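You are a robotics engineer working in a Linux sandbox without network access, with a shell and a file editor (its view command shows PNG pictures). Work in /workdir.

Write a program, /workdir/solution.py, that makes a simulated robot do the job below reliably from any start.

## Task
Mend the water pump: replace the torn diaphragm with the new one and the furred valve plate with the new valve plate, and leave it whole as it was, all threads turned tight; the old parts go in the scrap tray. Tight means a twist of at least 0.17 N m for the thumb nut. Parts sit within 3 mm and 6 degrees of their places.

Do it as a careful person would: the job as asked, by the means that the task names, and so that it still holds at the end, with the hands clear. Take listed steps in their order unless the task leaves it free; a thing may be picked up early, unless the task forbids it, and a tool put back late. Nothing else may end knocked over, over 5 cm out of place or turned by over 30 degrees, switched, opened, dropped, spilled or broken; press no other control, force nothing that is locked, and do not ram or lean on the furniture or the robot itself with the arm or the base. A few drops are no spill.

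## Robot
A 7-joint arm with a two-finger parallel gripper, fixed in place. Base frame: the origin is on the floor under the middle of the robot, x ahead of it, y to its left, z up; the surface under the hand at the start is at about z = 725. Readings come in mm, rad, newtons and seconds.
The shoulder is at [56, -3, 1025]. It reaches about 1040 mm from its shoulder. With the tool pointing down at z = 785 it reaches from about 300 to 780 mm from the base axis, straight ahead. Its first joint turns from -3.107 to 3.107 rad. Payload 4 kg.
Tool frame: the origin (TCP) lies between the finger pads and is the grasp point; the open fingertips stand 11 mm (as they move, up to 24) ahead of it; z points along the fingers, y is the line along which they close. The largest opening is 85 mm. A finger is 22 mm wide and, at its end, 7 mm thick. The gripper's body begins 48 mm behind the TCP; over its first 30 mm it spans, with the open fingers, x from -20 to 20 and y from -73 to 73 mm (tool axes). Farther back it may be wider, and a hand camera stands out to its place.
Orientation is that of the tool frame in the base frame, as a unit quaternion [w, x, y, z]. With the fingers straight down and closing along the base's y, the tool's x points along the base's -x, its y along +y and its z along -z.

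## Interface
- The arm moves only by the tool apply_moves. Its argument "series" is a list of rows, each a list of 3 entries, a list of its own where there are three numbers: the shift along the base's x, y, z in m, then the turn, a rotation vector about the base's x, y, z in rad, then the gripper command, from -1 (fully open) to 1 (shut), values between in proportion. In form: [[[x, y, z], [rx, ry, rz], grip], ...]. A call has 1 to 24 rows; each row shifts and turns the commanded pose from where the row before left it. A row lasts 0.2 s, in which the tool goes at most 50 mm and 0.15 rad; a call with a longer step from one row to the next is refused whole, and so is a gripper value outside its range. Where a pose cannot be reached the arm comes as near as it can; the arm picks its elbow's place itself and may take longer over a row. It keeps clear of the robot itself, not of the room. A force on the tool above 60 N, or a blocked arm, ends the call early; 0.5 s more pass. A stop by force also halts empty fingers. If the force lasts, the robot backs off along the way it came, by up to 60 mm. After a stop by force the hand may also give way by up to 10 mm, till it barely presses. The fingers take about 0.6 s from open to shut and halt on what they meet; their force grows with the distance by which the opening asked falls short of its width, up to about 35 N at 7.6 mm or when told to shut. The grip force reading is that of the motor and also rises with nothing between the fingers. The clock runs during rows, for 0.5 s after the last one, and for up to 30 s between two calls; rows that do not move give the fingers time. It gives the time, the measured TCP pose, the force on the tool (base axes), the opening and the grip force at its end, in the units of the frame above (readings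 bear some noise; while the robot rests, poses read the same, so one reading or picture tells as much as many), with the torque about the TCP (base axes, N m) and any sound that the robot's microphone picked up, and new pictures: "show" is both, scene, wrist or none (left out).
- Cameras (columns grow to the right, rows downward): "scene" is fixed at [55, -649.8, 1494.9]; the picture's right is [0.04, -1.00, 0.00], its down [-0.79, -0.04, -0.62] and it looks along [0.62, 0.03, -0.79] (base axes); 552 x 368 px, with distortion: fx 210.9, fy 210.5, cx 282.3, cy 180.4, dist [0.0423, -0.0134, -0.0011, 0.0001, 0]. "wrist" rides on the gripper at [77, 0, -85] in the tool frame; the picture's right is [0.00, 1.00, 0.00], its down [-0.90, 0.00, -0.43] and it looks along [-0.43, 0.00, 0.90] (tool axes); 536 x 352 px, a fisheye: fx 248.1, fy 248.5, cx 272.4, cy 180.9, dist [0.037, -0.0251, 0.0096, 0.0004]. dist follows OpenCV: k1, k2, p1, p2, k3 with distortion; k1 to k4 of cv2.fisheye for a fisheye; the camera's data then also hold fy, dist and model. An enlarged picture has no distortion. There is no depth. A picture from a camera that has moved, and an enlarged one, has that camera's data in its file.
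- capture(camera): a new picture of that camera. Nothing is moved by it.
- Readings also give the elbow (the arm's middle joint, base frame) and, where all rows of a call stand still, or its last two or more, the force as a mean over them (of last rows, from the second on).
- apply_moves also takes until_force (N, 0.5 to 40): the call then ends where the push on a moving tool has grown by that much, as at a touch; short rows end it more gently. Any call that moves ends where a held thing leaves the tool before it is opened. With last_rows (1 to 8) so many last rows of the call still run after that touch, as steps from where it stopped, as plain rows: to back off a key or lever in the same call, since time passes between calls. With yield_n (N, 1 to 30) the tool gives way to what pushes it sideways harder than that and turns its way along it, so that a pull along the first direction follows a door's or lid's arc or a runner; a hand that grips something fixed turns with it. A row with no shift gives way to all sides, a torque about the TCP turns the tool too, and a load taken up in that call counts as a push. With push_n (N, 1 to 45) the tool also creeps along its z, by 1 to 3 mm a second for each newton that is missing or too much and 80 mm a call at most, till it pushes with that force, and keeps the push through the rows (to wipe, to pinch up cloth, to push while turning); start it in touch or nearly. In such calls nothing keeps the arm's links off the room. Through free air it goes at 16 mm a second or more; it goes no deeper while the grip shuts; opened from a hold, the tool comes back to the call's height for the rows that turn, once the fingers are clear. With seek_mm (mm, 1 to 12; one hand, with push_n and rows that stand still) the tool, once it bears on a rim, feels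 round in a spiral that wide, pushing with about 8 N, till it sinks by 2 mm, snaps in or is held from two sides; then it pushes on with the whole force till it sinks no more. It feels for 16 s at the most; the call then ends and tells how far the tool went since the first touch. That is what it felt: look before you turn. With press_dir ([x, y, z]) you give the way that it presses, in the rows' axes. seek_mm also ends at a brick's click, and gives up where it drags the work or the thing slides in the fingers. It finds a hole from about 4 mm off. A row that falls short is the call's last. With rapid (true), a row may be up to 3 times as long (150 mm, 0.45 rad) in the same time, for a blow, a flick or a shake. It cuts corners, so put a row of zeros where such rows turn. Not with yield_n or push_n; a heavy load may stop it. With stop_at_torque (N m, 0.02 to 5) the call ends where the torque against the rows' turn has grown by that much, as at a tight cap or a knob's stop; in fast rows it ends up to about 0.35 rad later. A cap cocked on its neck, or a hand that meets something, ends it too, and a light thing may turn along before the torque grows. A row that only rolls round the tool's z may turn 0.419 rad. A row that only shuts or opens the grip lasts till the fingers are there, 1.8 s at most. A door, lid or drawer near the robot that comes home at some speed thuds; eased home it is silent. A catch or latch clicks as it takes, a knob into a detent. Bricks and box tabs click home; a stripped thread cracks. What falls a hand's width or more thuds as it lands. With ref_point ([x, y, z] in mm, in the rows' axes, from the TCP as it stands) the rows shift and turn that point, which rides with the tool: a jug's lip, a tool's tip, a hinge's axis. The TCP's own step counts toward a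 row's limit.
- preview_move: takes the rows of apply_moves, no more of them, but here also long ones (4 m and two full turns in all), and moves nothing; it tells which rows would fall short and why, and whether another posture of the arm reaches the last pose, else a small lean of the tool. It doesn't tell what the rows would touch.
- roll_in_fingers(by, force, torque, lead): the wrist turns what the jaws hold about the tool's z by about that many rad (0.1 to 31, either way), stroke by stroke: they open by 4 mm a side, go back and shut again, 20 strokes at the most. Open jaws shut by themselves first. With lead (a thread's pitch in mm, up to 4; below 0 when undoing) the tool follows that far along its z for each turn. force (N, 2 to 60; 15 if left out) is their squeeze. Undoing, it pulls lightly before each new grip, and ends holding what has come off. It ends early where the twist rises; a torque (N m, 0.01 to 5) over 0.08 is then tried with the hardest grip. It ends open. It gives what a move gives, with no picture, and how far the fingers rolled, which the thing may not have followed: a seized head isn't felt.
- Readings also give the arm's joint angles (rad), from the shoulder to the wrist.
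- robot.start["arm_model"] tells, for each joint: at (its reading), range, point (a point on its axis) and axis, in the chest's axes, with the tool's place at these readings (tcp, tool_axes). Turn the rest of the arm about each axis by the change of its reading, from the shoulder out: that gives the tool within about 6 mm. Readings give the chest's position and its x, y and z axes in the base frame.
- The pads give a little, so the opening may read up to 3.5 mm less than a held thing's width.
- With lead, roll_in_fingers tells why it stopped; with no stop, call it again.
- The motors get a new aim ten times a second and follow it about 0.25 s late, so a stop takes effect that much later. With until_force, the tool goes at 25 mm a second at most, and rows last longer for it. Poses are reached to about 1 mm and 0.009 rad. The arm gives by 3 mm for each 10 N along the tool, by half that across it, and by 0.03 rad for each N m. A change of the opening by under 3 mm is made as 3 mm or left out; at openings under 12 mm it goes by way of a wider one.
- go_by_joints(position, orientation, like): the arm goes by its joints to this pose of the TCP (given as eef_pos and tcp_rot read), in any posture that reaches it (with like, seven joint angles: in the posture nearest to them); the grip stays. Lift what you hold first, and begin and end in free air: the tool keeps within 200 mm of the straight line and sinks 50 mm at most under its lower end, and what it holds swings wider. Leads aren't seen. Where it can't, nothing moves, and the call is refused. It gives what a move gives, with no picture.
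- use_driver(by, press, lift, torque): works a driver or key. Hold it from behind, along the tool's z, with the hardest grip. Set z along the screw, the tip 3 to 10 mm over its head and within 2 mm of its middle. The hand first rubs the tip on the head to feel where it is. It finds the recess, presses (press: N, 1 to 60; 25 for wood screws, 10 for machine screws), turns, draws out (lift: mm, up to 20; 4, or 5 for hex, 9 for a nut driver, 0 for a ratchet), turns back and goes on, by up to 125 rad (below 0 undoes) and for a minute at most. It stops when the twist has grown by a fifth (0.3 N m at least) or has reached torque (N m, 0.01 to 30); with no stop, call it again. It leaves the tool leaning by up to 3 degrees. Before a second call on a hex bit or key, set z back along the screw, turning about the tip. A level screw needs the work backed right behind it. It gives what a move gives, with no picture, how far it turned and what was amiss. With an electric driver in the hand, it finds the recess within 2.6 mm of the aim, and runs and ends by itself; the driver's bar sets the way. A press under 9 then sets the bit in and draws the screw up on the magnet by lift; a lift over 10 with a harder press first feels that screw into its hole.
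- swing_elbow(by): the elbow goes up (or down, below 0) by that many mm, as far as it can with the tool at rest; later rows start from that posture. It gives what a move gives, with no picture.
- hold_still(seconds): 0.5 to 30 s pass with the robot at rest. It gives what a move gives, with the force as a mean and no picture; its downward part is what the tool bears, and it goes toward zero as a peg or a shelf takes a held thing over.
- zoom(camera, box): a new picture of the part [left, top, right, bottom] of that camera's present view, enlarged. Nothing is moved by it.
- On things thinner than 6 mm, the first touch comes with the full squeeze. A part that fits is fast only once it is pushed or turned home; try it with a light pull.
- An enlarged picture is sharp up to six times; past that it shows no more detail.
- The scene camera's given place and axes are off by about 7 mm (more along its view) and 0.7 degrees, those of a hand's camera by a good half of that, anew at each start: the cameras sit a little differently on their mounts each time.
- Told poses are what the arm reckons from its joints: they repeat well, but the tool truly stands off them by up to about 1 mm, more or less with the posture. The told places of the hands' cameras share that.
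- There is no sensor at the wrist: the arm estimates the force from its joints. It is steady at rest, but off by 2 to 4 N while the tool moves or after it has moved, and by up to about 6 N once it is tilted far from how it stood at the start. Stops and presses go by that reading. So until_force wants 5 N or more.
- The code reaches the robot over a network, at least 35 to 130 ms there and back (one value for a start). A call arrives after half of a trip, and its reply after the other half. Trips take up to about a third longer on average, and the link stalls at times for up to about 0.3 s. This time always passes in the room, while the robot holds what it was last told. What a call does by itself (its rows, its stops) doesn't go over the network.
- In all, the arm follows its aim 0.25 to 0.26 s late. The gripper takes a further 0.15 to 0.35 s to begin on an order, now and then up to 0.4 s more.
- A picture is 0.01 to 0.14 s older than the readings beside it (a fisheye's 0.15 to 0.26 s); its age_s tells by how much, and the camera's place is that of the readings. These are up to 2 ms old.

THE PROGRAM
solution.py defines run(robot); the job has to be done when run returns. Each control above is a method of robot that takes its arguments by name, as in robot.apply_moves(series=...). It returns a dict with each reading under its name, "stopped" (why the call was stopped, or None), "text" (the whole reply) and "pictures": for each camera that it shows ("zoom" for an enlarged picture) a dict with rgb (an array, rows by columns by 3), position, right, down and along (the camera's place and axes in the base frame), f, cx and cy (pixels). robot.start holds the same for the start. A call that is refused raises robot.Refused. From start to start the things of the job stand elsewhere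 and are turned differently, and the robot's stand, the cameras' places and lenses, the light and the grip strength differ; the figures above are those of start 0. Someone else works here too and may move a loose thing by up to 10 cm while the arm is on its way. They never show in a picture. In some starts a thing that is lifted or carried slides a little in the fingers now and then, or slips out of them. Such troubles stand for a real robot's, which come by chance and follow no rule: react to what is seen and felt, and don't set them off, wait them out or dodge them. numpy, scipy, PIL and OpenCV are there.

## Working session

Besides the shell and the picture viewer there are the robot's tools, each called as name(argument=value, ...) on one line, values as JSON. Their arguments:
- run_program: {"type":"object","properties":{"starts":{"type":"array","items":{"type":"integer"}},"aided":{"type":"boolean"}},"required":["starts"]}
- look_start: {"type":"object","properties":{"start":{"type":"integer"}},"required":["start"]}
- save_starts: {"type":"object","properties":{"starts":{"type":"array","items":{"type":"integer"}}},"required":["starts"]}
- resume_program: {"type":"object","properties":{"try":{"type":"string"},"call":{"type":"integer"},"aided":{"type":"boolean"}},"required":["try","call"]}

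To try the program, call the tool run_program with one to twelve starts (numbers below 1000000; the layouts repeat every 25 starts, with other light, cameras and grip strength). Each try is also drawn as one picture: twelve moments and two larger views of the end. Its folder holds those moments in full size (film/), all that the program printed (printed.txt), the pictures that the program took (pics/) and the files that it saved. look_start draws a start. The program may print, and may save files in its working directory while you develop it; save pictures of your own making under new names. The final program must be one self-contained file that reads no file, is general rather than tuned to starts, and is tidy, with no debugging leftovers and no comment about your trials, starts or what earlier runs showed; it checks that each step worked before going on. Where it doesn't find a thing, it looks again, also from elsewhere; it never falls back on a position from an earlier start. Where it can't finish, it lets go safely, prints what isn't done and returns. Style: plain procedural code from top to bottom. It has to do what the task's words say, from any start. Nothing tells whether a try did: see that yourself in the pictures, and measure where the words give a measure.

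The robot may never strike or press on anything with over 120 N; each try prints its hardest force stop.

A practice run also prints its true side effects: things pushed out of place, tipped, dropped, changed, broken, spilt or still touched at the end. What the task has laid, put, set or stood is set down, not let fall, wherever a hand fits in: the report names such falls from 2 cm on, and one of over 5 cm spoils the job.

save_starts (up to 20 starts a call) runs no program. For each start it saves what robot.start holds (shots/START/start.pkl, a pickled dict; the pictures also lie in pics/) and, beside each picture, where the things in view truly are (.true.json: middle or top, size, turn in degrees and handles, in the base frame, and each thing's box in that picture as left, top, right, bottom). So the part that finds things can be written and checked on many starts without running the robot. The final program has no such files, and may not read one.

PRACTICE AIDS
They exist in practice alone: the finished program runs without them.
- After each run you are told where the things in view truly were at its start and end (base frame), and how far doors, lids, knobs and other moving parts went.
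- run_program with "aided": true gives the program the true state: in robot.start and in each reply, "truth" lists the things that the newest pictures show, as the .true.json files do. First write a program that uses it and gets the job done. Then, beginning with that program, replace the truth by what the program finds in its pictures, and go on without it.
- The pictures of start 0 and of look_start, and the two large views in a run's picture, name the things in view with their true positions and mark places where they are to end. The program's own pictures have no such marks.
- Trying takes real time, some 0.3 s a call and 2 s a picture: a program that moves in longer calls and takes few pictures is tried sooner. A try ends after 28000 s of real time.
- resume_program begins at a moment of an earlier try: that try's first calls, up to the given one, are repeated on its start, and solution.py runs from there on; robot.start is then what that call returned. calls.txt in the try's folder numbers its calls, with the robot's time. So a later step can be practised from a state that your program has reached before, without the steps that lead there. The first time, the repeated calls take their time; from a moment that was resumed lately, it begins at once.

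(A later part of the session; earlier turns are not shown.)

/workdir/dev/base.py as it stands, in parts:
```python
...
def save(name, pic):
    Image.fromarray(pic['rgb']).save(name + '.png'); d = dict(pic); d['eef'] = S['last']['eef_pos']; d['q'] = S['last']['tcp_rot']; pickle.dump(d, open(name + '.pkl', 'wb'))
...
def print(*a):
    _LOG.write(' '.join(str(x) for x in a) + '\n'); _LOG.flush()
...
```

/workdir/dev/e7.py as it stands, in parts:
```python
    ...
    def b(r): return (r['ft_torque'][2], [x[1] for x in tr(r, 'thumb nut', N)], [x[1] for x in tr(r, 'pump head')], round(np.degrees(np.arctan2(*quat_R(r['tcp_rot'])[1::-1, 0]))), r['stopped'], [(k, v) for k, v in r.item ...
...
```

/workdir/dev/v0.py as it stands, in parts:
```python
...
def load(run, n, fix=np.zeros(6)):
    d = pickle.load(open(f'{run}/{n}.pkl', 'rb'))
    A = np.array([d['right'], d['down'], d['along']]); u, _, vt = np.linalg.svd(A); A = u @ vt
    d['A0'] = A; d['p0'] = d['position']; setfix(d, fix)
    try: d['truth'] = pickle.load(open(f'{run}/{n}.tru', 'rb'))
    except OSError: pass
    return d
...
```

View /workdir/pics/m.png

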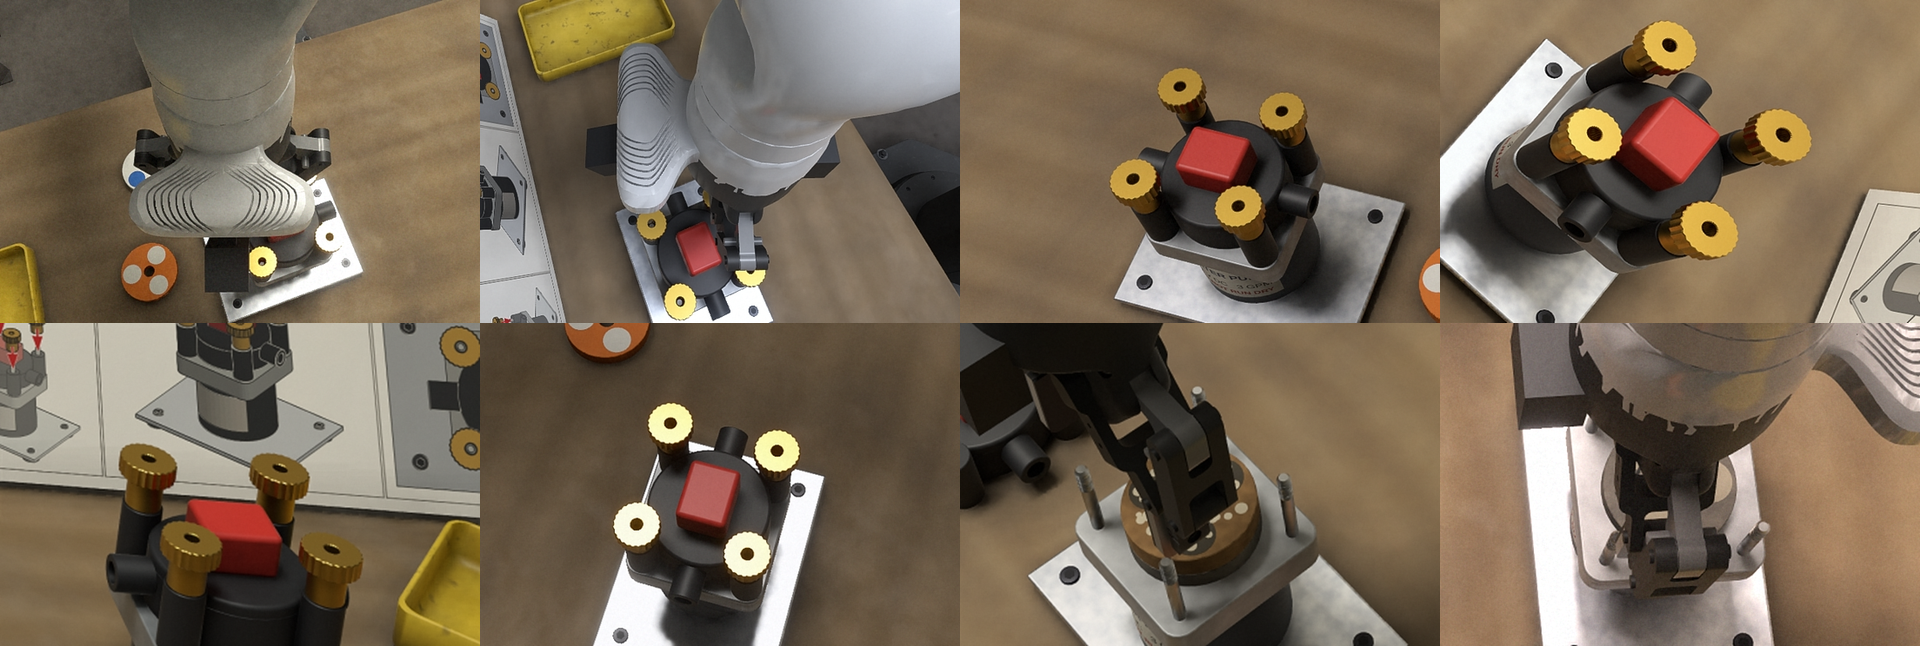

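```bash
cd /workdir && cat > src/a_shapes.py <<'E'
"""Mend the water pump: fit a new diaphragm and valve plate and close it again.

Lengths are in mm, angles in rad. A pose is a 4 x 4 matrix; a thing's frame
lies in the middle of its underside. Things are found by fitting the edges of
their shapes to pictures, and the same shapes keep the hand clear of them.
"""
from types import SimpleNamespace as Record

import cv2
import numpy as np
from scipy.optimize import least_squares
from scipy.spatial.transform import Rotation

UP = np.array([0.0, 0.0, 1.0])
NONE = np.zeros(3)
TURN = 2 * np.pi
CORNERS = np.array([[1, 1], [-1, -1], [1, -1], [-1, 1]])  # crosswise order

SHOULDER = np.array([60.0, 0.0, 1024.7])
UPPER_ARM, FOREARM, WRIST_TO_TCP = 420.8, 314.4, 309.5
WIDEST = 85.0
FLANGE_TOP, STUD_TOP, STUD_OFFSET = 82.0, 126.0, 30.0
BOSS_TOP, BLOCK_TOP = 33.0, 50.0

arm = Record()
room = Record()


class Stuck(Exception):
    """A step could not be done."""


# ---------------------------------------------------------------- geometry

def pose(place=NONE, turn=NONE):
    matrix = np.eye(4)
    matrix[:3, :3] = Rotation.from_rotvec(turn).as_matrix()
    matrix[:3, 3] = place
    return matrix


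def shifted(frame, by, turn=NONE):
    """The pose shifted along the base's axes and turned about its own origin."""
    result = frame.copy()
    result[..., :3, :3] = Rotation.from_rotvec(turn).as_matrix() @ frame[..., :3, :3]
    result[..., :3, 3] += by
    return result


def apply(frame, points):
    return points @ frame[:3, :3].T + frame[:3, 3]


def length(vectors):
    return np.linalg.norm(vectors, axis=-1)


def unit(vectors):
    return vectors / (length(vectors)[..., None] + 1e-12)


def wrapped(angle, period=TURN):
    return (angle + period / 2) % period - period / 2


def level(angle):
    return np.array([np.cos(angle), np.sin(angle), 0.0])


def bearing(vector):
    return np.arctan2(vector[1], vector[0])


def turn_between(first, second):
    return Rotation.from_matrix(second[:3, :3] @ first[:3, :3].T).as_rotvec()


def grid(centre, reach, step):
    """Points of a level square; rows run along y and columns along x."""
    line = step * np.arange(-round(reach / step), round(reach / step) + 1)
    x, y = np.meshgrid(line, line)
    return np.stack([x, y, 0 * x], -1) + centre


# ------------------------------------------------------------------ shapes

def prism(half, span, at=(0, 0), corner=None, wall=np.inf, frame=np.eye(4)):
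    """A rod, tube or round-cornered block that runs along z over `span`."""
    half = np.array([*np.broadcast_to(half, 2), (span[1] - span[0]) / 2], float)
    return Record(frame=frame @ pose([*at, sum(span) / 2]), half=half, wall=wall,
                  corner=half[0] if corner is None else corner)


def disc_shape(height):
    spots = [prism(9.5, (height, height), 17.6 * level(TURN * (k / 3 + 1 / 4))[:2])
             for k in range(3)]
    return [prism(29, (0, height), wall=23.5)] + spots


MOTOR_SHAPE = (
    [prism((75, 55), (0, 6), corner=0.5), prism(36, (6, 70)),
     prism(40, (70, FLANGE_TOP), corner=10),
     prism(5, (FLANGE_TOP, 95)), prism(3, (100, 100))]
    + [prism(4.7, (6.5, 6.5), corner * (61, 41)) for corner in CORNERS]
    + [prism(3, (FLANGE_TOP, 123), corner * STUD_OFFSET) for corner in CORNERS]
    + [prism(2, (STUD_TOP, STUD_TOP), corner * STUD_OFFSET) for corner in CORNERS])
HEAD_SHAPE = (
    [prism(33, (0, 32)), prism((17, 14), (32, BLOCK_TOP), corner=2),
     prism(8, (-51.5, 51.5), wall=3.5, frame=pose([0, 0, 20], [0, TURN / 4, 0]))]
    + [prism(8.8, (0, BOSS_TOP), corner * STUD_OFFSET, wall=5.1) for corner in CORNERS])
NUT_SHAPE = [prism(12.4, (15, 25), wall=8.9), prism(8, (0, 15), wall=4.5)]
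TRAY_SHAPE = [prism((52.5, 90), (0, 28), corner=10, wall=3),
              prism((50, 87.5), (0, 4), corner=8)]


def fingertip(opening):
    """How far the fingertips stand ahead of the TCP."""
    return np.interp(opening, [0, 25, 34, 58, 72, WIDEST], [24, 23.7, 23, 19.3, 15.7, 11])


def hand_shape(opening):
    tip, side = fingertip(opening), opening / 2
    shape = [prism((20, 45 + opening / 3), (-78, -48), corner=8),
             prism((38, 46), (-142, -78), corner=30), prism(46, (-310, -142)),
             prism((24, 23), (-116, -75), (82, 0), corner=2),
             prism((24, 50), (-175, -135), (54, 0), corner=15)]
    for sign in (1, -1):
        shape += [prism((11, 3.6), (tip - 38, tip), (0, sign * (side + 3.6)), corner=0.5),
                  prism((14, 9), (tip - 46, tip - 35), (0, sign * (side + 9)), corner=2),
                  prism((20, 16), (-48, tip - 46), (0, sign * (side + 14)), corner=4)]
    return shape


def placed(shape, frame):
    return [Record(**{**vars(solid), "frame": frame @ solid.frame}) for solid in shape]


def rim(solid, spacing, inset=0.0):
    """Points round the solid's middle section, with their outward normals."""
    angles = np.arange(0.5, 129) * TURN / 128
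    normals = np.stack([np.cos(angles), np.sin(angles), 0 * angles], -1)
    points = np.sign(normals) * (solid.half - solid.corner) + (solid.corner - inset) * normals
    run_up = np.concatenate([[0], np.cumsum(length(np.diff(points, axis=0)))])
    marks = np.linspace(0, run_up[-1], max(16, int(run_up[-1] / spacing)), endpoint=False)
    both = np.stack([np.interp(marks, run_up, column)
                     for column in np.hstack([points, normals]).T], -1)
    return both[:, :3], both[:, 3:]


def skin(solids):
    """Points all over the sides of the solids."""
    points = []
    for solid in solids:
        spacing = 4 + solid.half[:2].min() / 5
        ring = rim(solid, spacing)[0]
        for height in np.linspace(-1, 1, 2 + int(2 * solid.half[2] / spacing)):
            points.append(apply(solid.frame, ring + UP * height * solid.half[2]))
    return np.concatenate(points)


def distance(solids, points, limit=30.0):
    """Signed distance from each point to the nearest solid, up to `limit`."""
    flat = points.reshape(-1, 3)
    squares = np.einsum("ij,ij->i", flat, flat)
    nearest = np.full(len(flat), float(limit))
    for solid in solids:
        middle = solid.frame[:3, 3]
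        close = np.flatnonzero(squares - 2 * (flat @ middle) + middle @ middle
                               < (length(solid.half) + limit) ** 2)
        x, y, z = (np.abs((flat[close] - middle) @ solid.frame[:3, :3]) - solid.half).T
        side = beyond(x + solid.corner, y + solid.corner) - solid.corner
        side = np.maximum(side, -side - solid.wall)
        nearest[close] = np.minimum(nearest[close], beyond(side, z))
    return nearest.reshape(points.shape[:-1])


def beyond(a, b):
    """Signed distance from a right-angled corner, given those from its faces."""
    return np.hypot(np.maximum(a, 0), np.maximum(b, 0)) + np.minimum(np.maximum(a, b), 0)


def edges(solids, eye, screens=()):
    """Points and directions along the edges of the solids that the eye sees."""
    points, directions = [], []
    for solid in solids:
        spacing = 1.2 + solid.half[:2].min() / 20
        local_eye = (eye - solid.frame[:3, 3]) @ solid.frame[:3, :3]
        height = solid.half[2]
        ring, normals = rim(solid, spacing)
        lines = [(ring + UP * z, np.cross(UP, normals)) for z in {height, -height}]
        facing = np.sum((local_eye - ring) * normals, -1) > 0
        rise = np.arange(1 - height, height, spacing)[:, None] * UP
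        lines += [(point + rise, UP + 0 * rise) for point in ring[facing != np.roll(facing, 1)]]
        if np.isfinite(solid.wall):
            ring, normals = rim(solid, spacing, solid.wall)
            lines.append((ring + UP * np.sign(local_eye[2]) * height, np.cross(UP, normals)))
        points += [apply(solid.frame, line[0]) for line in lines]
        directions += [line[1] @ solid.frame[:3, :3].T for line in lines]
    points, directions = np.concatenate(points), np.concatenate(directions)
    for steps in np.split(np.linspace(1, 12, 32) ** 2, [6]):
        rays = points[:, None] + unit(eye - points)[:, None] * steps[:, None]
        free = distance([*solids, *screens], rays, 0.0) > -0.2
        seen = np.all(free | (steps > length(eye - points)[:, None] - 30), axis=1)
        points, directions = points[seen], directions[seen]
    return points, directions


E
cat > src/b_fit.py <<'E'
# -------------------------------------------------- fitting shapes to pictures

def view_of(picture, mount=np.eye(4)):
    told = pose(picture["position"])
    axes = np.stack([picture["right"], picture["down"], picture["along"]], -1)
    told[:3, :3] = Rotation.from_matrix(axes).as_matrix()
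    shade = cv2.GaussianBlur(np.log(picture["rgb"].astype(np.float32) + 30), (0, 0), 1.2)
    slope = [cv2.Sobel(shade, -1, 1, 0), cv2.Sobel(shade, -1, 0, 1)]
    grain = 0.02 + 3 * np.median(np.sqrt((slope[0] ** 2 + slope[1] ** 2).sum(-1)))
    return Record(picture=picture, told=told, frame=told @ mount, screens=[],
                  slope=[part / grain for part in slope])


def project(picture, camera, points):
    """Pixels of the points, by the lens of `picture` at the pose `camera`."""
    x, y, z = np.moveaxis((points - camera[:3, 3]) @ camera[:3, :3], -1, 0)
    x, y = x / np.maximum(z, 1), y / np.maximum(z, 1)
    if picture.get("model") == "fisheye":
        radius = np.hypot(x, y) + 1e-9
        angle = np.arctan(radius)
        scale = angle * np.polyval([*picture["dist"][::-1], 1], angle ** 2) / radius
        x, y = x * scale, y * scale
    elif "dist" in picture:
        scale = np.polyval([*picture["dist"][1::-1], 1], np.minimum(x * x + y * y, 4))
        x, y = x * scale, y * scale
    return np.stack([picture["cx"] + picture["f"] * x,
                     picture["cy"] + picture.get("fy", picture["f"]) * y], -1)


def sample(image, pixels):
    return cv2.remap(image, pixels.astype(np.float32), None, cv2.INTER_LINEAR)


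def within(picture, pixels, margin):
    size = np.array(picture["rgb"].shape[1::-1])
    return np.all((pixels >= margin) & (pixels <= size - 1 - margin), axis=-1)


def pixels_per_mm(view, point):
    return view.picture["f"] / max(20, (point - view.frame[:3, 3]) @ view.frame[:3, 2])


def outline(view, shape, frame, screens):
    """The shape's edge points in this view, their pixels and their normals there."""
    points, directions = edges(placed(shape, frame), view.frame[:3, 3], [*view.screens, *screens])
    pixels = project(view.picture, view.frame, points)
    normals = unit(project(view.picture, view.frame, points + directions) - pixels)[:, ::-1]
    keep = within(view.picture, pixels, 3)
    return points[keep], pixels[keep], normals[keep] * (1, -1)


def rough_poses(view, shape, guesses, reach, screens=(), count=3):
    """Slide each guess about by up to `reach`; give the poses that lie best on edges."""
    step = max(1.0, reach / 12)
    across, down = view.slope
    field = np.stack([(across ** 2 - down ** 2).sum(-1), 2 * (across * down).sum(-1)], -1)
    field /= (across ** 2 + down ** 2).sum(-1)[..., None] + 1
    field = cv2.GaussianBlur(field, (0, 0), 0.6 * step * pixels_per_mm(view, guesses[0][:3, 3]))
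    shifts = grid(NONE, reach, step).reshape(-1, 3)
    found = []
    for guess in guesses:
        points, _, normals = outline(view, shape, guess, screens)
        if len(points) < 20:
            continue
        x, y = normals.T
        seen = sample(field, project(view.picture, view.frame, points + shifts[:, None]))
        scores = (seen[..., 0] @ (x * x - y * y) + seen[..., 1] @ (2 * x * y)) / (len(points) + 30)
        found.append((scores.max(), shifted(guess, shifts[scores.argmax()])))
    return [frame for _, frame in sorted(found, key=lambda item: -item[0])[:count]]


def nearest_edges(view, shape, frame, width, screens):
    """Pair the shape's edge points with the picture's edges up to `width` mm away."""
    points, pixels, normals = outline(view, shape, frame, screens)
    if len(points) == 0:
        return None
    scale = pixels_per_mm(view, points.mean(0))
    offsets = np.linspace(-1, 1, 41) * max(3.0, width * scale)
    line = pixels[:, None] + normals[:, None] * offsets[:, None]
    across, down = (sample(part, line) for part in view.slope)
    x, y = normals.T[..., None, None]
    strength = length(across * x + down * y) - 0.7 * length(across * y - down * x)
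    peaks = np.zeros(strength.shape, bool)
    peaks[:, 1:-1] = strength[:, 1:-1] >= np.maximum(strength[:, 2:], strength[:, :-2])
    strength = np.maximum(strength, 0) * peaks
    best = (np.sqrt(strength) * (1 - 0.5 * (offsets / offsets[-1]) ** 2)).argmax(1)
    each = np.arange(len(points))
    return Record(view=view, points=apply(np.linalg.inv(frame), points), pixels=line[each, best],
                  normals=normals / scale, near=max(0.45, 1.2 / scale),
                  weights=1 - 1 / (1 + strength[each, best] ** 2))


def misfit(pair, frame, camera):
    """How far, in mm, each edge point lies from its edge in the picture."""
    pixels = project(pair.view.picture, camera, apply(frame, pair.points))
    return np.sum((pixels - pair.pixels) * pair.normals, -1)


def fine_pose(views, shape, guess, play, screens=(), camera_play=(0,) * 6, widths=(2.5, 1.4, 0.8)):
    """Fit the pose, and if asked the camera's mount, to the edges in the views.

    A play tells how far each shift and turn is likely to be off. Gives the share
    of the shape's edges that were found, the pose, and the change of the mount.
    """
    plays = np.array([*play, *camera_play], float)
    free = np.flatnonzero(plays)

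    def poses(values):
        change = np.zeros(12)
        change[free] = values * plays[free]
        return shifted(guess, change[:3], change[3:6]), pose(change[6:9], change[9:])

    def residuals(values):
        frame, mount = poses(values)
        off = np.concatenate([misfit(pair, frame, pair.camera @ mount) for pair in pairs])
        robust = np.sign(off) * np.sqrt(np.log1p((4 * off / width) ** 2))
        return np.concatenate([robust * weights, values])

    values = np.zeros(len(free))
    frame, mount = poses(values)
    for width in widths:
        pairs = []
        for view in views:
            moved = Record(**{**vars(view), "frame": view.frame @ mount})
            pair = nearest_edges(moved, shape, frame, width, screens)
            if pair:
                pair.camera = view.frame
                pairs.append(pair)
        if not pairs:
            return 0.0, frame, mount
        weights = np.concatenate([pair.weights for pair in pairs])
        values = least_squares(residuals, values, max_nfev=12).x
        frame, mount = poses(values)
    hits = np.concatenate([np.abs(misfit(pair, frame, pair.camera @ mount)) < pair.near
                           for pair in pairs])
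    return (hits @ weights) / (len(hits) + 10), frame, mount


E
cat > dev/off.py <<'E'
import sys, glob, pickle, time, os
import numpy as np
np.set_printoptions(precision=2, suppress=True, linewidth=200)
exec(''.join(open(f).read() for f in sorted(glob.glob('/workdir/src/*.py'))))
from PIL import Image
U = np.array([1, -1, 0]) / 2**.5; V = np.array([1, 1, 0]) / 2**.5
CAM = np.eye(4); CAM[:3, :3] = np.array([[0, 1, 0], [-.9029, 0, -.4297], [-.4297, 0, .9029]]).T; CAM[:3, 3] = [76.9, 0, -84.05]
def load(run, n, mount=np.eye(4), opening=85):
    d = pickle.load(open(f'{run}/{n}.pkl', 'rb')); v = view_of(d, mount)
    v.hand = v.told @ np.linalg.inv(CAM)
    if opening is not None: v.screens = placed(hand_shape(opening), v.hand)
    try: v.truth = pickle.load(open(f'{run}/{n}.tru', 'rb'))
    except OSError: pass
    return v
def pumppose(run):
    P = np.array([t for t in pickle.load(open(f'{run}/cal0.tru', 'rb')) if t['name'] == 'pump head'][0]['centre'])
    return pose(U * round(P @ U / 5) * 5 + V * round(P @ V / 5) * 5 + UP * 725, UP * np.radians(-135))
WHOLE = MOTOR_SHAPE + placed(HEAD_SHAPE, pose(UP * 82)) + sum([placed(NUT_SHAPE, pose([*(c * 30), 115])) for c in CORNERS], [])
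def draw(v, items, scale=1, gamma=1.0):
    im = (255 * (v.picture['rgb'] / 255.) ** gamma).astype(np.uint8); im = cv2.resize(im, None, fx=scale, fy=scale, interpolation=cv2.INTER_CUBIC)
    for k, (shape, frame) in enumerate(items):
        for p in outline(v, shape, frame, [])[1]: cv2.circle(im, tuple(np.round(((p + .5) * scale - .5) * 8).astype(int).tolist()), 8, [(0, 255, 0), (0, 255, 255), (255, 0, 255)][k % 3], -1, cv2.LINE_AA, 3)
    return im
def sheet(ims, cols, out='pics/m.png', size=None):
    if size: ims = [cv2.resize(i, None, fx=size / max(i.shape), fy=size / max(i.shape), interpolation=cv2.INTER_AREA) for i in ims]
    h = max(i.shape[0] for i in ims); w = max(i.shape[1] for i in ims); W = np.zeros((h * -(-len(ims) // cols), w * cols, 3), np.uint8)
    for k, i in enumerate(ims): W[k // cols * h:k // cols * h + i.shape[0], k % cols * w:k % cols * w + i.shape[1]] = i
    Image.fromarray(W).save('/workdir/' + out)
def err(a, b): return np.r_[a[:3, 3] - b[:3, 3], np.degrees(turn_between(b, a))]
RUNS = sorted(glob.glob('/workdir/runs/00[78]*'))
E
cat > dev/t1.py <<'E'
from off import *
out={}
for run in RUNS:
    t0=time.time(); T = pumppose(run); vs = [load(run, f'cal{i}') for i in range(5)]
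    g = shifted(T, [4,-3,0], UP*.03)
    per=[]
    for v in vs:
        r = rough_poses(v, WHOLE, [shifted(g, UP*z) for z in (-6,0,6)], 16, count=1)[0]
        q,f,_ = fine_pose([v], WHOLE, r, (3,3,3,.02,.02,.03)); per.append((q,f))
    print(run[-11:], [round(p[0],2) for p in per], round(time.time()-t0,1))
    pts = np.array([[*(c*30),z] for c in CORNERS for z in (60,140)])
    def res(x):
        P=apply(shifted(g,[x[6],x[7],0],UP*x[8]),pts); m=pose(x[:3],x[3:6])
        return np.concatenate([(apply(v.told@m@np.linalg.inv(v.told)@f,pts)-P).ravel() for v,(q,f) in zip(vs,per)]+[x[3:6]*50])
    x=least_squares(res,np.zeros(9),loss='soft_l1').x; m=pose(x[:3],x[3:6])
    for v in vs: v.frame=v.told@m
    q,f,dm=fine_pose(vs,WHOLE,shifted(g,[x[6],x[7],0],UP*x[8]),(3,3,0,0,0,.03),camera_play=(3,3,3,.01,.01,.005),widths=(1.5,.8)); m=m@dm
    print('    q',round(q,2),'pump',err(f,T),'mount',err(m,np.eye(4)),round(time.time()-t0,1)); out[run]=(m,f)
pickle.dump(out,open('/workdir/dev/mounts.pkl','wb'))
E
cd dev && python3 t1.py
```

```text
/007_start0 [np.float64(0.54), np.float64(0.67), np.float64(0.58), np.float64(0.54), np.float64(0.54)] 1.8
    q 0.58 pump [ 0.02 -0.34  0.    0.    0.   -0.76] mount [-0.59  1.16  5.73  0.05 -0.11  0.06] 2.2
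/007_start2 [np.float64(0.52), np.float64(0.58), np.float64(0.56), np.float64(0.56), np.float64(0.53)] 1.6
    q 0.52 pump [-0.37 -0.53  0.    0.    0.   -0.34] mount [ 5.08  1.84  1.05 -0.16 -0.27  0.49] 2.0
/007_start3 [np.float64(0.55), np.float64(0.61), np.float64(0.6), np.float64(0.59), np.float64(0.56)] 1.5
    q 0.54 pump [-0.31  0.25  0.    0.    0.    0.69] mount [-3.33  2.16 -2.89  0.21  0.41 -0.12] 2.0
/007_start4 [np.float64(0.56), np.float64(0.61), np.float64(0.58), np.float64(0.6), np.float64(0.58)] 1.6
    q 0.5 pump [ 0.1   0.53  0.    0.    0.   -0.32] mount [ 1.99 -0.63 -7.76 -0.2  -0.79  0.55] 2.1
/007_start5 [np.float64(0.53), np.float64(0.58), np.float64(0.58), np.float64(0.6), np.float64(0.56)] 1.6
    q 0.53 pump [-0.01  0.06  0.    0.    0.   -0.31] mount [-1.01 -1.38  2.05  0.02  0.   -0.  ] 2.0
/008_start2 [np.float64(0.53), np.float64(0.59), np.float64(0.54), np.float64(0.6), np.float64(0.6)] 1.5
    q 0.55 pump [-0.27 -0.48  0.    0.    0.   -0.4 ] mount [ 5.09  2.2   1.08 -0.04 -0.32  0.61] 1.8
008_start25 [np.float64(0.57), np.float64(0.6), np.float64(0.54), np.float64(0.65), np.float64(0.63)] 1.7
    q 0.61 pump [-0.39  0.13  0.    0.    0.   -0.21] mount [-0.04  3.04 -1.05  0.58  0.03  0.22] 2.1
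008_start26 [np.float64(0.61), np.float64(0.63), np.float64(0.57), np.float64(0.66), np.float64(0.65)] 1.6
    q 0.62 pump [ 0.21 -0.06  0.    0.    0.    0.17] mount [-3.47  4.17 -4.87  0.17  0.17  0.08] 2.1
008_start28 [np.float64(0.55), np.float64(0.57), np.float64(0.5), np.float64(0.6), np.float64(0.59)] 1.7
    q 0.56 pump [1.1  0.42 0.   0.   0.   0.34] mount [ 0.63  1.7  -1.58  0.31  0.48 -0.23] 2.1
008_start29 [np.float64(0.59), np.float64(0.62), np.float64(0.59), np.float64(0.66), np.float64(0.64)] 1.5
    q 0.61 pump [ 0.19  0.11  0.    0.    0.   -0.16] mount [-1.44  5.31 -5.24  0.17  0.02  0.13] 1.9
008_start31 [np.float64(0.61), np.float64(0.61), np.float64(0.59), np.float64(0.65), np.float64(0.65)] 1.7
    q 0.6 pump [-0.61 -0.36  0.    0.    0.   -0.06] mount [ 2.18 -0.47 -7.7   0.48  0.2   0.2 ] 2.1
008_start32 [np.float64(0.58), np.float64(0.6), np.float64(0.54), np.float64(0.66), np.float64(0.64)] 1.6
    q 0.59 pump [ 0.23 -0.4   0.    0.    0.   -0.09] mount [-1.23  0.56 -3.67  0.57 -0.27 -0.22] 2.0
008_start33 [np.float64(0.62), np.float64(0.61), np.float64(0.59), np.float64(0.63), np.float64(0.62)] 1.5
    q 0.62 pump [0.02 0.03 0.   0.   0.   0.19] mount [ 1.99  2.52  2.84  0.26  0.01 -0.36] 1.9
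008_start34 [np.float64(0.56), np.float64(0.57), np.float64(0.52), np.float64(0.6), np.float64(0.62)] 1.5
    q 0.56 pump [0.44 0.24 0.   0.   0.   0.44] mount [-1.04 -0.85 -6.63  0.43  0.07 -0.37] 2.0
008_start35 [np.float64(0.59), np.float64(0.6), np.float64(0.57), np.float64(0.65), np.float64(0.63)] 1.6
    q 0.61 pump [ 0.   -0.28  0.    0.    0.    0.11] mount [-3.11 -1.75 -1.77  0.77 -0.03  0.25] 2.0
008_start36 [np.float64(0.6), np.float64(0.57), np.float64(0.55), np.float64(0.64), np.float64(0.62)] 1.6
    q 0.59 pump [-0.27  0.08  0.    0.    0.   -0.19] mount [ 0.74 -2.15  0.78  0.18  0.18 -0.4 ] 2.0
/008_start5 [np.float64(0.53), np.float64(0.59), np.float64(0.51), np.float64(0.59), np.float64(0.59)] 1.4
    q 0.56 pump [-0.22 -0.11  0.    0.    0.   -0.34] mount [-0.95 -1.58  1.89  0.03  0.02 -0.14] 1.9
```

```bash
cd /workdir/dev && ls ../src && cat > t2.py <<'E'
from off import *
M=pickle.load(open('mounts.pkl','rb'))
ims=[]
run=RUNS[4]; m,T=M[run]
ims.append(draw(load(run,'cal2',m),[(WHOLE,T)],1.2,.7))
ims.append(draw(load(run,'bare',m,72),[(MOTOR_SHAPE,T)],1.2,.9))
for run in ['/workdir/runs/008_start25','/workdir/runs/008_start26']:
    v=load(run,'scenepump',opening=None); T=pumppose(run)
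    r=rough_poses(v,WHOLE,[T],25,count=1)[0]; q,f,_=fine_pose([v],WHOLE,r,(9,9,9,.02,.02,.03)); print(q,err(f,T))
    ims.append(draw(v,[(WHOLE,f)],1.17,.7))
for run,n,op in [('/workdir/runs/007_start3','opens1',72),('/workdir/runs/009_start2','grip',36)]:
    v=load(run,n,opening=None); d=v.picture; H=pose(d['eef']); q=d['q']; H[:3,:3]=Rotation.from_quat(q[1:]+q[:1]).as_matrix()
    im=draw(v,[(hand_shape(op),H)],1.17,.7)
    for P,c in [([77,0,-85],(255,0,0)),([-77,0,-85],(0,0,255))]:
        p=project(d,v.frame,apply(H,np.array([P],float)))[0]*1.17; cv2.circle(im,(int(p[0]),int(p[1])),6,c,-1)
    ims.append(im)
sheet(ims,3)
E
python3 t2.py
```

```text
a_shapes.py
b_fit.py
0.4963147241307057 [ 4.42 -8.98 -6.12 -0.87 -0.29  0.03]
0.475134658031536 [-5.29  9.6   2.95  0.25 -0.56  0.3 ]
```

View /workdir/pics/m.png

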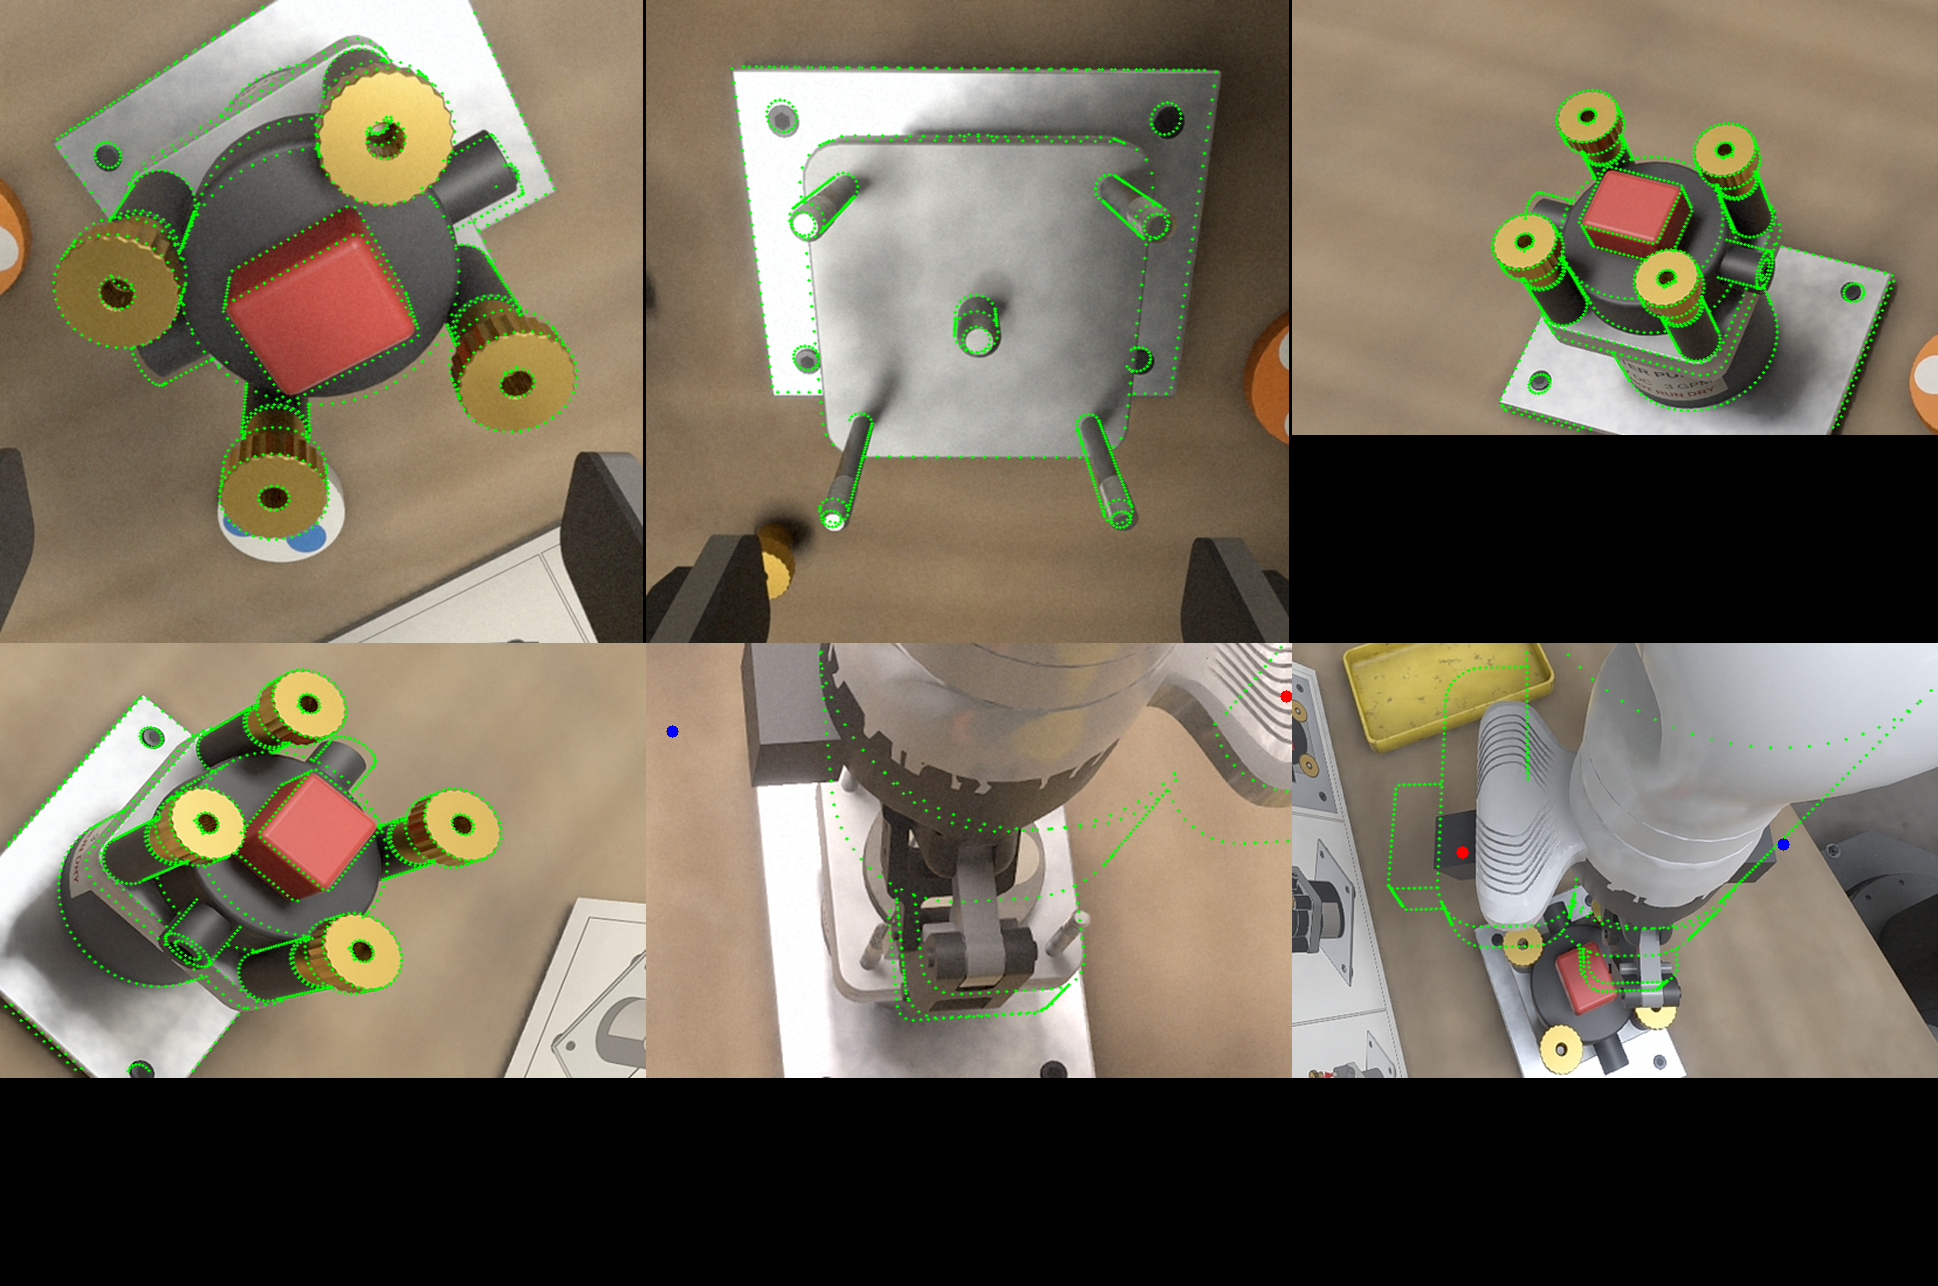

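```bash
cd /workdir/dev && cat > t3.py <<'E'
from off import *
M=pickle.load(open('mounts.pkl','rb'))
P=dict(px=75,py=55,pz=6,mr=36,fb=70,fh=40,fc=10,ft=82,pinr=5,pinz=95,tipr=3,tipz=100,sr=4.7,sz=6.5,sx=61,sy=41,str=3,stz=123,sttr=2,sttz=126,
       hr=33,hz=32,bx=17,by=14,bc=2,bz=50,por=8,pol=51.5,poz=16,bor=8.8,boz=33,bh=3.7,nr=12.4,nz=15,nh=3.5,ns=8)
def motor(p): return ([prism((p['px'],p['py']),(0,p['pz']),corner=.5),prism(p['mr'],(6,p['fb'])),prism(p['fh'],(p['fb'],p['ft']),corner=p['fc']),prism(p['pinr'],(82,p['pinz'])),prism(p['tipr'],(p['tipz'],)*2)]+[prism(p['sr'],(p['sz'],)*2,c*(p['sx'],p['sy'])) for c in CORNERS]+[prism(p['str'],(82,p['stz']),c*30) for c in CORNERS]+[prism(p['sttr'],(p['sttz'],)*2,c*30) for c in CORNERS])
def head(p): return placed([prism(p['hr'],(0,p['hz'])),prism((p['bx'],p['by']),(p['hz'],p['bz']),corner=p['bc']),prism(p['por'],(-p['pol'],p['pol']),wall=3.5,frame=pose([0,0,p['poz']],[0,TURN/4,0]))]+[prism(p['bor'],(0,p['boz']),c*30,wall=p['bor']-p['bh']) for c in CORNERS],pose(UP*82))
def nuts(p): return sum([placed([prism(p['nr'],(p['nz'],25),wall=p['nr']-p['nh']),prism(p['ns'],(0,p['nz']))],pose([*(c*30),115])) for c in CORNERS],[])
data=[]
def add(run,n,kind,op,cam=True):
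    m,T=M[run]; v=load(run,n,m if cam else np.eye(4),op); S=build(P,kind)
    r=rough_poses(v,S,[T],20 if not cam else 6,count=1)[0]
    data.append([v,kind,r])
def build(p,kind): return motor(p)+(head(p) if kind>0 else [])+(nuts(p) if kind>1 else [])
for run in RUNS[:5]: add(run,'bare',0,72); add(run,'nonuts',1,48); add(run,'pin',0,72) if 0 else None
for run in RUNS[6:12]: add(run,'cal1',2,85); add(run,'scenepump',2,None,False)
def score(p,kinds):
    tot=0
    for v,kind,f in data:
        if kind not in kinds: continue
        pts,px,n=outline(v,build(p,kind),f,[]); a,d=(sample(s,px[None])[0] for s in v.slope)
        s=length(a*n[:,:1]+d*n[:,1:])-.7*length(a*n[:,1:]-d*n[:,:1]); tot+=np.sqrt(np.maximum(s,0)+.1).sum()-1.0*len(s)
    return tot
for it in range(2):
    for d in data: d[2]=fine_pose([d[0]],build(P,d[1]),d[2],(3,3,3,.01,.01,.02))[1]
    for k in P:
        i=list(P).index(k); kinds=(0,) if k in('pinr','pinz','tipr','tipz') else (0,1) if k.startswith('st') else (2,) if k[0]=='n' else (0,1,2) if i<20 else (1,2)
        w=(2.0 if k in('fb','poz','pinz','nz','fc','stz','hz','mr') else .5)*(1 if it==0 else .4)
        xs=P[k]+w*np.arange(-2,3); ys=[score({**P,k:x},kinds) for x in xs]; P[k]=round(float(xs[np.argmax(ys)]),2)
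    print(P,flush=True)
E
time timeout 570 python3 t3.py
```

```text
{'px': 75.0, 'py': 55.0, 'pz': 7.0, 'mr': 36.0, 'fb': 66.0, 'fh': 40.0, 'fc': 8.0, 'ft': 81.0, 'pinr': 5.0, 'pinz': 97.0, 'tipr': 3.0, 'tipz': 99.5, 'sr': 4.7, 'sz': 7.0, 'sx': 60.5, 'sy': 40.5, 'str': 3.0, 'stz': 125.0, 'sttr': 2.0, 'sttz': 126.0, 'hr': 32.5, 'hz': 30.0, 'bx': 16.5, 'by': 14.0, 'bc': 3.0, 'bz': 49.0, 'por': 8.5, 'pol': 51.5, 'poz': 14.0, 'bor': 8.8, 'boz': 34.0, 'bh': 3.2, 'nr': 11.9, 'nz': 15.0, 'nh': 3.5, 'ns': 9.0}
{'px': 74.8, 'py': 55.0, 'pz': 7.0, 'mr': 36.0, 'fb': 64.4, 'fh': 39.8, 'fc': 8.0, 'ft': 81.4, 'pinr': 5.0, 'pinz': 97.8, 'tipr': 3.0, 'tipz': 99.7, 'sr': 4.9, 'sz': 7.4, 'sx': 60.5, 'sy': 40.3, 'str': 2.8, 'stz': 125.0, 'sttr': 2.0, 'sttz': 126.0, 'hr': 32.7, 'hz': 29.2, 'bx': 16.7, 'by': 14.0, 'bc': 2.8, 'bz': 48.6, 'por': 8.5, 'pol': 51.7, 'poz': 14.8, 'bor': 9.0, 'boz': 33.6, 'bh': 3.0, 'nr': 11.9, 'nz': 15.0, 'nh': 3.3, 'ns': 9.0}
real	2m0.786s
user	2m0.917s
sys	0m0.286s
```

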